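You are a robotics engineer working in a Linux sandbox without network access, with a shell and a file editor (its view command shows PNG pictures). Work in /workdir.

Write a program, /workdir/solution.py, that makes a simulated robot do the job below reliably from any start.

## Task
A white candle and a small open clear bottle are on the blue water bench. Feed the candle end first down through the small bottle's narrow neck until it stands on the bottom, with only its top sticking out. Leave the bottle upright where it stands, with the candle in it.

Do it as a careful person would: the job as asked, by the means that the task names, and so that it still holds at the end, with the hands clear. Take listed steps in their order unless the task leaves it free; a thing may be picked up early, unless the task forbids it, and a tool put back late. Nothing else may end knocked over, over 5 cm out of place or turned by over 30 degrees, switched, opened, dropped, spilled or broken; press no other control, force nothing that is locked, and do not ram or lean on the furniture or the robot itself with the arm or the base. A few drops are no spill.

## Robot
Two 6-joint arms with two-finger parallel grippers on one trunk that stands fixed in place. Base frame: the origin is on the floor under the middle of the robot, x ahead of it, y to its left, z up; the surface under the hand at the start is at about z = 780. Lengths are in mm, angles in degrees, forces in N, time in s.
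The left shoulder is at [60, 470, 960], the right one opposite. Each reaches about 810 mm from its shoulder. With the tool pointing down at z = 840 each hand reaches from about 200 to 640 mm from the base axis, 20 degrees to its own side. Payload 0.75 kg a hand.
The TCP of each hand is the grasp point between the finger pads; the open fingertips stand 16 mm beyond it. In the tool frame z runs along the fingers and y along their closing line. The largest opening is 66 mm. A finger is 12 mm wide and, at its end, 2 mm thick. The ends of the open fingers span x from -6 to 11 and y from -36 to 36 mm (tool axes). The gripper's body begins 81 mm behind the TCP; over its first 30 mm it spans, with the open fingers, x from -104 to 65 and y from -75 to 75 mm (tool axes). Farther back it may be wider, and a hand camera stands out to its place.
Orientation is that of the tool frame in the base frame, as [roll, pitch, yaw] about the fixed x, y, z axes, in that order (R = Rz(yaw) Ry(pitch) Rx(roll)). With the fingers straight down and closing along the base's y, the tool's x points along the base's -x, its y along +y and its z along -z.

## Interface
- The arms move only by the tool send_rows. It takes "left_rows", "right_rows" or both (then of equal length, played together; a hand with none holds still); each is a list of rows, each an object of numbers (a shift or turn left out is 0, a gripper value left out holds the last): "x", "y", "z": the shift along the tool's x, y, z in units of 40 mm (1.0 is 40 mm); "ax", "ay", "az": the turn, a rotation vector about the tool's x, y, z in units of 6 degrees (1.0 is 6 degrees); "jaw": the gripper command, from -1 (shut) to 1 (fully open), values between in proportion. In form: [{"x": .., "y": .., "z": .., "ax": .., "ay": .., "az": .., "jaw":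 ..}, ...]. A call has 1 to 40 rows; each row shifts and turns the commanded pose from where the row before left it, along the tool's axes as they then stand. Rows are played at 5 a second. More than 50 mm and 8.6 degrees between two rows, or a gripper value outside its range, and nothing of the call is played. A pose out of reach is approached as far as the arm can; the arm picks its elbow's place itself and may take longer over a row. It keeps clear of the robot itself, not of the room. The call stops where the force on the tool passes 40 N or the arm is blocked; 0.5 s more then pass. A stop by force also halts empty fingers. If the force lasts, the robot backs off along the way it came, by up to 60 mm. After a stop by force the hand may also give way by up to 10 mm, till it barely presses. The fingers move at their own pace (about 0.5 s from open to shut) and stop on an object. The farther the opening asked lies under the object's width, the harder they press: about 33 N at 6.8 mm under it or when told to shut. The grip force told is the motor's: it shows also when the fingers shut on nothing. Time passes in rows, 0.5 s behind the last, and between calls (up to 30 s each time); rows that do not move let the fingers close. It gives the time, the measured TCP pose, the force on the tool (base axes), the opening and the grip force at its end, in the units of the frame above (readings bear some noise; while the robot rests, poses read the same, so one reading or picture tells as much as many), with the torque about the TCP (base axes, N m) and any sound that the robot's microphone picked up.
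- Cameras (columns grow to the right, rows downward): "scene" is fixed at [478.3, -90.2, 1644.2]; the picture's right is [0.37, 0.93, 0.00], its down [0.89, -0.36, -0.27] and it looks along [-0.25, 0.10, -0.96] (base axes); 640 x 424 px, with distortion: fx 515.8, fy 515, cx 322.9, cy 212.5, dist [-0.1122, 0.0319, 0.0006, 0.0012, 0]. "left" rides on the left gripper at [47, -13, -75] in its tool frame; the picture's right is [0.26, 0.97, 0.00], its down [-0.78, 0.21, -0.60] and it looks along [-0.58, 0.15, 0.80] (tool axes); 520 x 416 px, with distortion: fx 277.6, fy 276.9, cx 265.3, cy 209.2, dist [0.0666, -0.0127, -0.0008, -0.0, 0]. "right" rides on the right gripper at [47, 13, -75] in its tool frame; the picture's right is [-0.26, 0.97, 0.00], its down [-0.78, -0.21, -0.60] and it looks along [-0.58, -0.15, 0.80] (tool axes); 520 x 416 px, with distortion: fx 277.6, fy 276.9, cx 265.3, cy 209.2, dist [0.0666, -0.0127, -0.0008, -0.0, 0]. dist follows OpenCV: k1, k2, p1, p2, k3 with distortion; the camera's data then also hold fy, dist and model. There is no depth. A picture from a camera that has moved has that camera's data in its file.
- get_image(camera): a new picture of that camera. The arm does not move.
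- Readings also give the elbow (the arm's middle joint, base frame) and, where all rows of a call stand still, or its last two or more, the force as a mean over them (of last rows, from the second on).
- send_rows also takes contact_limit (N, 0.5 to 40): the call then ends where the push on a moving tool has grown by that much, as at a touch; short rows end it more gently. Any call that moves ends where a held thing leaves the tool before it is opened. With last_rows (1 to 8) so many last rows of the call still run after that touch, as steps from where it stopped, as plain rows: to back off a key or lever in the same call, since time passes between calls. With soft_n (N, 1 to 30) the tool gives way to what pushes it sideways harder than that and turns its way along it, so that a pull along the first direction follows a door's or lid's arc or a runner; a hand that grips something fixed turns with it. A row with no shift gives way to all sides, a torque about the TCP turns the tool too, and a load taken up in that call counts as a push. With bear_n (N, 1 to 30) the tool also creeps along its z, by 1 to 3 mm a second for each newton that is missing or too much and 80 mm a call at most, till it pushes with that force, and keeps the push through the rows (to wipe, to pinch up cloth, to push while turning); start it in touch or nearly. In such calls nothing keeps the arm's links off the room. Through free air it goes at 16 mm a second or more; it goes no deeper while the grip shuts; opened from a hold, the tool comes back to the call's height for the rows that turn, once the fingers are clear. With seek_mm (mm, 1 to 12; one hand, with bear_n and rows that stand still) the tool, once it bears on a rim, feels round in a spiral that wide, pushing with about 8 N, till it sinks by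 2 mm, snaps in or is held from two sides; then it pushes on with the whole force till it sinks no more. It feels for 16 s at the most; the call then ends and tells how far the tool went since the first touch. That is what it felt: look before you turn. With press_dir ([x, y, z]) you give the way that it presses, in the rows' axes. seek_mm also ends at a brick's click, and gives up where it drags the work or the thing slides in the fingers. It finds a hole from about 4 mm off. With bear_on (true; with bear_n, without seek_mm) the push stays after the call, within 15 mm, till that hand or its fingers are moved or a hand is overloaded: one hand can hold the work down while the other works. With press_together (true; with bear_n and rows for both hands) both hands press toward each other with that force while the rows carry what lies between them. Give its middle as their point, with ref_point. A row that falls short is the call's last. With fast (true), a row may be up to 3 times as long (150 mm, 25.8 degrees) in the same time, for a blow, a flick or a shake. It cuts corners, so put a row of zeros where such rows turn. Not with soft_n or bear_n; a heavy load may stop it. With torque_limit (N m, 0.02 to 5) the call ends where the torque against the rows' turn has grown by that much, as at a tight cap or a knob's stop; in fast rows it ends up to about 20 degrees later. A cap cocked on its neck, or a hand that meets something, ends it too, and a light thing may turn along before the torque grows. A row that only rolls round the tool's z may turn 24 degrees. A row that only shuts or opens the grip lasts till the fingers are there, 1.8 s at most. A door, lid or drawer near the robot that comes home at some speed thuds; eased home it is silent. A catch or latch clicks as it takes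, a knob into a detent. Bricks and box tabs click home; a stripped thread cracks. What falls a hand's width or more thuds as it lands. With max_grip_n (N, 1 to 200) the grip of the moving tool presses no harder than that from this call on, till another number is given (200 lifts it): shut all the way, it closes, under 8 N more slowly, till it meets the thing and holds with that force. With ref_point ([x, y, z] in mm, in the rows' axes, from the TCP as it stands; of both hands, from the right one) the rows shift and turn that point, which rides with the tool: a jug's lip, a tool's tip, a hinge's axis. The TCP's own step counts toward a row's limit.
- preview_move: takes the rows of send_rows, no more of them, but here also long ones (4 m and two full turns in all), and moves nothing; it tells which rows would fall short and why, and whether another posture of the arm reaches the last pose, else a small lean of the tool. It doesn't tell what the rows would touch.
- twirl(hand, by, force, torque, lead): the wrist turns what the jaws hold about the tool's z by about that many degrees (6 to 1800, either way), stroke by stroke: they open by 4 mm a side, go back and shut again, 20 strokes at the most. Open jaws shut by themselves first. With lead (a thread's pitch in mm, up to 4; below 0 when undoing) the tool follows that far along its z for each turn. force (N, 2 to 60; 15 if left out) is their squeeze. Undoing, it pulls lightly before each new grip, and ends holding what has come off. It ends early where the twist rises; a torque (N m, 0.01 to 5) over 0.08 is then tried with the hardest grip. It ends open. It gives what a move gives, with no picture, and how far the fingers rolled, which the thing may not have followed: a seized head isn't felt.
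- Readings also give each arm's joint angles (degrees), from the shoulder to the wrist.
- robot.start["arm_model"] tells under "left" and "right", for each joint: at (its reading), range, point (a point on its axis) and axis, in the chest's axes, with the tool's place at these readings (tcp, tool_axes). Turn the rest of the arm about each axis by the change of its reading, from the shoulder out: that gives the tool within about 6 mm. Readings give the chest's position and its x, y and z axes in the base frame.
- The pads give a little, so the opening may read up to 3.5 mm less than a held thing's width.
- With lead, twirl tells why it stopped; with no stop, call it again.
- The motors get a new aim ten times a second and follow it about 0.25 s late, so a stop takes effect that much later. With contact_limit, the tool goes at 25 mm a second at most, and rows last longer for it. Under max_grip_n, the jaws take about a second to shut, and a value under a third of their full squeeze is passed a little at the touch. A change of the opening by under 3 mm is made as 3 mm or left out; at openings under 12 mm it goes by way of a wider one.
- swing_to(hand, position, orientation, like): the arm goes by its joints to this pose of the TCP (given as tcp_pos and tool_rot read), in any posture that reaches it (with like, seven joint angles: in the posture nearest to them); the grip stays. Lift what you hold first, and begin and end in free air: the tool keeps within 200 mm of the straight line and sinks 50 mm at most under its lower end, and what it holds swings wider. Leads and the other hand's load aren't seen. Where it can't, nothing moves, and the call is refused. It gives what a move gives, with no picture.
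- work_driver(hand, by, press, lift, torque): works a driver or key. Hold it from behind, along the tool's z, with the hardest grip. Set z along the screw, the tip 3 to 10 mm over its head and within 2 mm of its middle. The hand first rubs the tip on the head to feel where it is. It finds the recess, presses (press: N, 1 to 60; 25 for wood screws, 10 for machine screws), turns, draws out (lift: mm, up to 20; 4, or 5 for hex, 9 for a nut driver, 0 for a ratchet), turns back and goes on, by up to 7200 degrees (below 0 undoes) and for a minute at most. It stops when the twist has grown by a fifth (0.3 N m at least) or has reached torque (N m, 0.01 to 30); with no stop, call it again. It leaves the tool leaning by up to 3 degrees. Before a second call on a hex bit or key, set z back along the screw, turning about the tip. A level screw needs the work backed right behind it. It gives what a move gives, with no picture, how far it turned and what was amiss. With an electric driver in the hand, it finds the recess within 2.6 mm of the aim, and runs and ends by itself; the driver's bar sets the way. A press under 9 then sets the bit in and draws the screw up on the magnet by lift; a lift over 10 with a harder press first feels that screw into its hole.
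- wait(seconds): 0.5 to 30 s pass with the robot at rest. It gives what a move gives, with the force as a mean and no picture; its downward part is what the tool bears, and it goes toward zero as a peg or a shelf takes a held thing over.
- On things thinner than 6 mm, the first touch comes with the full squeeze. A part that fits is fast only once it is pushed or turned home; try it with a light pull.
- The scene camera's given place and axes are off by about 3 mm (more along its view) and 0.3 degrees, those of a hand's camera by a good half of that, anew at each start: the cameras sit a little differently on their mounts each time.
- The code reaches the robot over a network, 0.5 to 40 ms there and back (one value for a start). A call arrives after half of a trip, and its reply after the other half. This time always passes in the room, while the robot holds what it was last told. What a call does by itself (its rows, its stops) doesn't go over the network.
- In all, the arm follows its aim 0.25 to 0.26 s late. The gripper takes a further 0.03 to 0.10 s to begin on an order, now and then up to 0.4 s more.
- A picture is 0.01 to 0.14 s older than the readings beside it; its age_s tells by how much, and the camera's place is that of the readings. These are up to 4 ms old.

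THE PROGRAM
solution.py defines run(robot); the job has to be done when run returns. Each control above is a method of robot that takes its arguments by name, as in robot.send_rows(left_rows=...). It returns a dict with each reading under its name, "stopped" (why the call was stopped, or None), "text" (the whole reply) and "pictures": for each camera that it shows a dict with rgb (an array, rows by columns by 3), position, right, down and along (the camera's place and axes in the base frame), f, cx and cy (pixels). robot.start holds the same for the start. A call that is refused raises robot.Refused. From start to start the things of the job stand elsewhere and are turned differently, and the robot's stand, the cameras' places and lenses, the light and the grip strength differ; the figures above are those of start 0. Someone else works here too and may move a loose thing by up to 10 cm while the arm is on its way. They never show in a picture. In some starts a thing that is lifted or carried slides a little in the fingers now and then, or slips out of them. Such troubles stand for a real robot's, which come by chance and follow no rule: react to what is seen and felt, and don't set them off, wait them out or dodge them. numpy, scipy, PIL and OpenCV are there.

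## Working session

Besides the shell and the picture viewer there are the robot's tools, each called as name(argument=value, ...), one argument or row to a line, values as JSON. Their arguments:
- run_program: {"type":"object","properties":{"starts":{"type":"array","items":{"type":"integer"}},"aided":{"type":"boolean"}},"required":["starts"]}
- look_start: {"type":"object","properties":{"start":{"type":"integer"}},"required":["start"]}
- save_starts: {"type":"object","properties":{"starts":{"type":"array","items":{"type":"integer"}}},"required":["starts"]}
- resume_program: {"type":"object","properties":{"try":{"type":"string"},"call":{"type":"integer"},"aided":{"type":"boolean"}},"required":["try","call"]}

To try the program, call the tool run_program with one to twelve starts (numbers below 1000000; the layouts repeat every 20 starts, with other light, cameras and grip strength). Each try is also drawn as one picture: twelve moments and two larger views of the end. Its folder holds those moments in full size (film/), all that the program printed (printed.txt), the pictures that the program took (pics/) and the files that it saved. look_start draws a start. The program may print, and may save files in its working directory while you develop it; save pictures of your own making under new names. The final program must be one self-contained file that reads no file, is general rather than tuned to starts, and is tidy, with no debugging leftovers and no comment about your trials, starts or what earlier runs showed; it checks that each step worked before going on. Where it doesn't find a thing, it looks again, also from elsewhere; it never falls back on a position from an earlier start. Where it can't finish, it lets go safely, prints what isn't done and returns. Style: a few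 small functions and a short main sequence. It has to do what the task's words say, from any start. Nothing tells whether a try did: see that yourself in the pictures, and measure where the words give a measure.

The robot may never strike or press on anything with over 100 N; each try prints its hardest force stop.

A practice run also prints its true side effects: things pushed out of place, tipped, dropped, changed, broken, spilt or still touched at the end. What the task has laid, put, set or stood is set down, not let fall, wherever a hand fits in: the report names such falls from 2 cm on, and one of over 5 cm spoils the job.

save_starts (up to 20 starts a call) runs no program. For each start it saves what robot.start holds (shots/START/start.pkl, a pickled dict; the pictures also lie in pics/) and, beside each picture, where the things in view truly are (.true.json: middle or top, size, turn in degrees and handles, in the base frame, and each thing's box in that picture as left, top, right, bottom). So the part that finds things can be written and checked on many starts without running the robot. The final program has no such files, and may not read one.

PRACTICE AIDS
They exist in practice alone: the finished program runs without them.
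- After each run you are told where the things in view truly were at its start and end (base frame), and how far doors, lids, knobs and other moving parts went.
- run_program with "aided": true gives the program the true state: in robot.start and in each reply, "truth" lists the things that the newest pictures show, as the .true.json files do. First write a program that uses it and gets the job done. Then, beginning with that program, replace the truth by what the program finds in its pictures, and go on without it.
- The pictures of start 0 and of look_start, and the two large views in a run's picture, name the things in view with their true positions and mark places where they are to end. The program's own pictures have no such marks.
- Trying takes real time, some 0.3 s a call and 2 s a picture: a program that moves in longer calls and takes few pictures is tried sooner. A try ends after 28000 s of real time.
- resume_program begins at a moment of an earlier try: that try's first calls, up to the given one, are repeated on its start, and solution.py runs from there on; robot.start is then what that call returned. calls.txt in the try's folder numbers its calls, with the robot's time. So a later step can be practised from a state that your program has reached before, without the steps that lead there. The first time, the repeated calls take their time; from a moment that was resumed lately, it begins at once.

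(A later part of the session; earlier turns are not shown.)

View /workdir/dev/v.png

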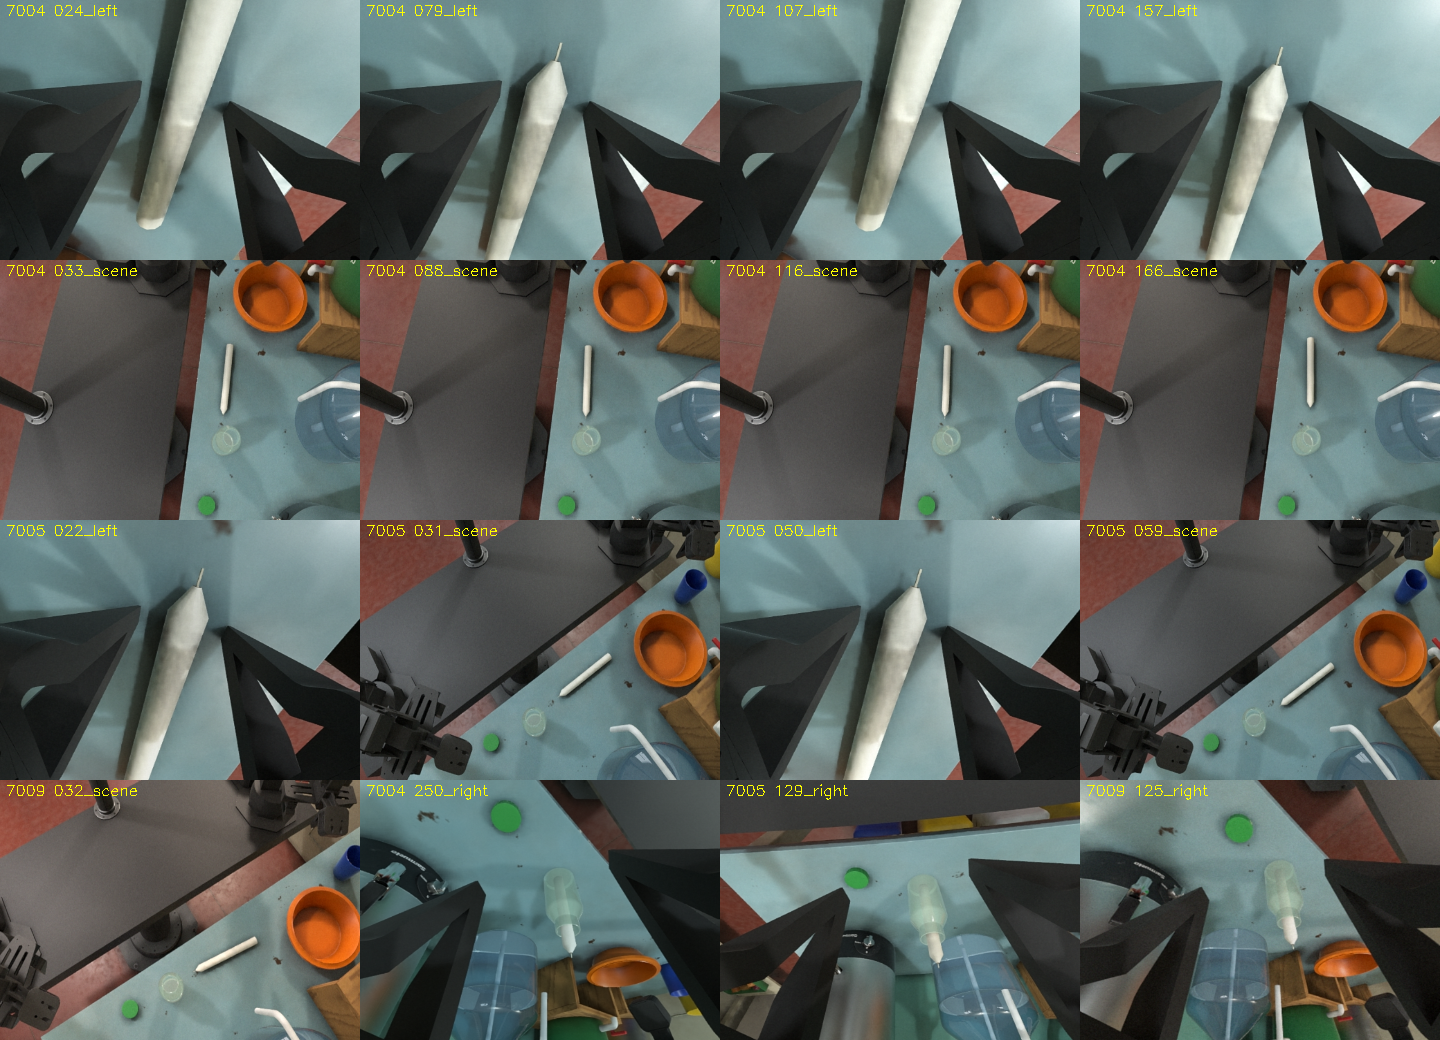

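```bash
cd /workdir/dev; python3 - <<'E'
import cv2,numpy as np,glob,json
tiles=[]
for d in sorted(glob.glob('../runs/04[12]_*')):
    p=sorted(glob.glob(d+'/pics/*_right.png'))[-1]
    im=cv2.imread(p)[110:370,190:390][::-1,::-1].copy()
    tiles.append(cv2.putText(im,d[-4:],(5,15),0,.5,(0,255,255),1))
cv2.imwrite('v.png',np.vstack([np.hstack(tiles[i:i+7]+[tiles[0]*0]*(7-len(tiles[i:i+7]))) for i in (0,7,14)]))
E
cd /workdir; cmp solution.py runs/041_start6012/solution.py && cmp solution.py runs/042_start7011/solution.py && echo "solution.py is the tested file"; cat runs/04[12]_*/printed.txt | sort | uniq -c
```

```text
solution.py is the tested file
     20 The candle stands in the bottle.
```

View /workdir/dev/v.png

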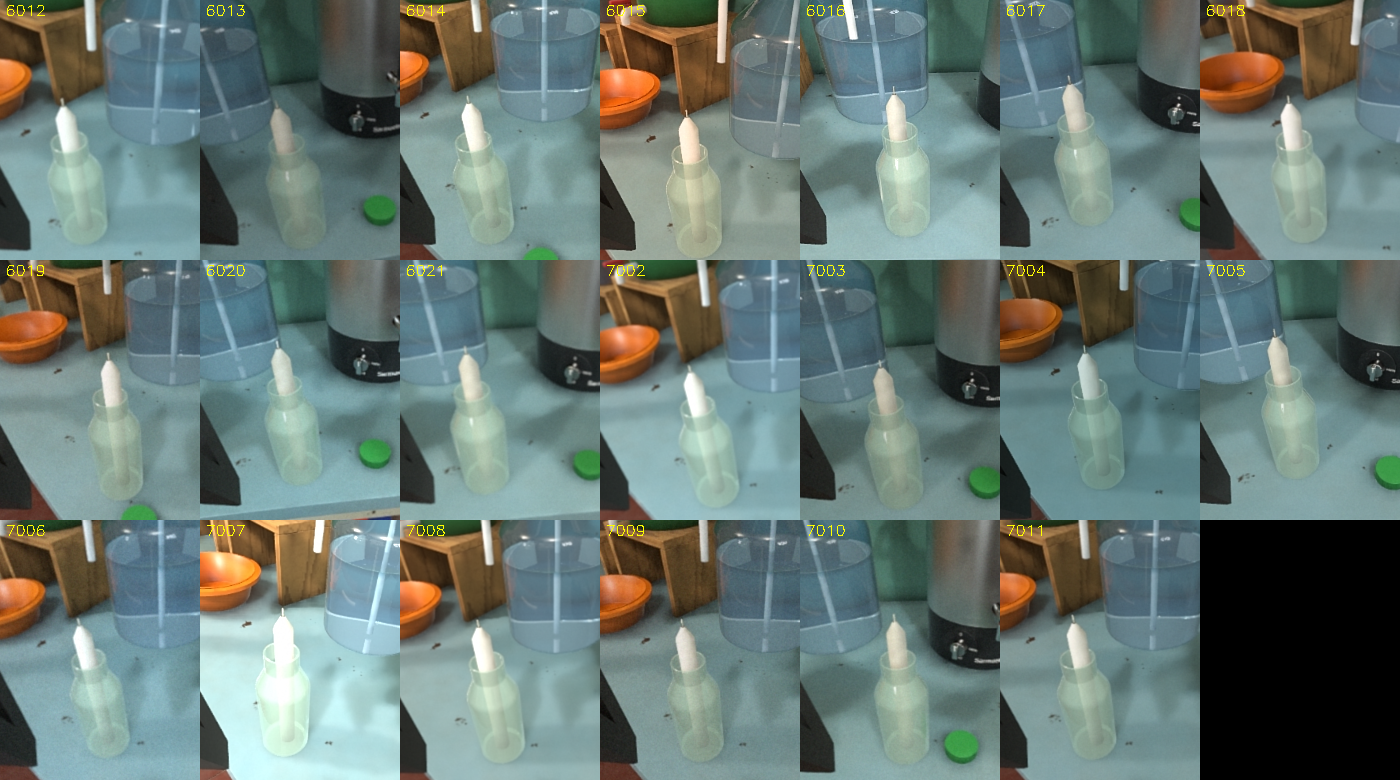

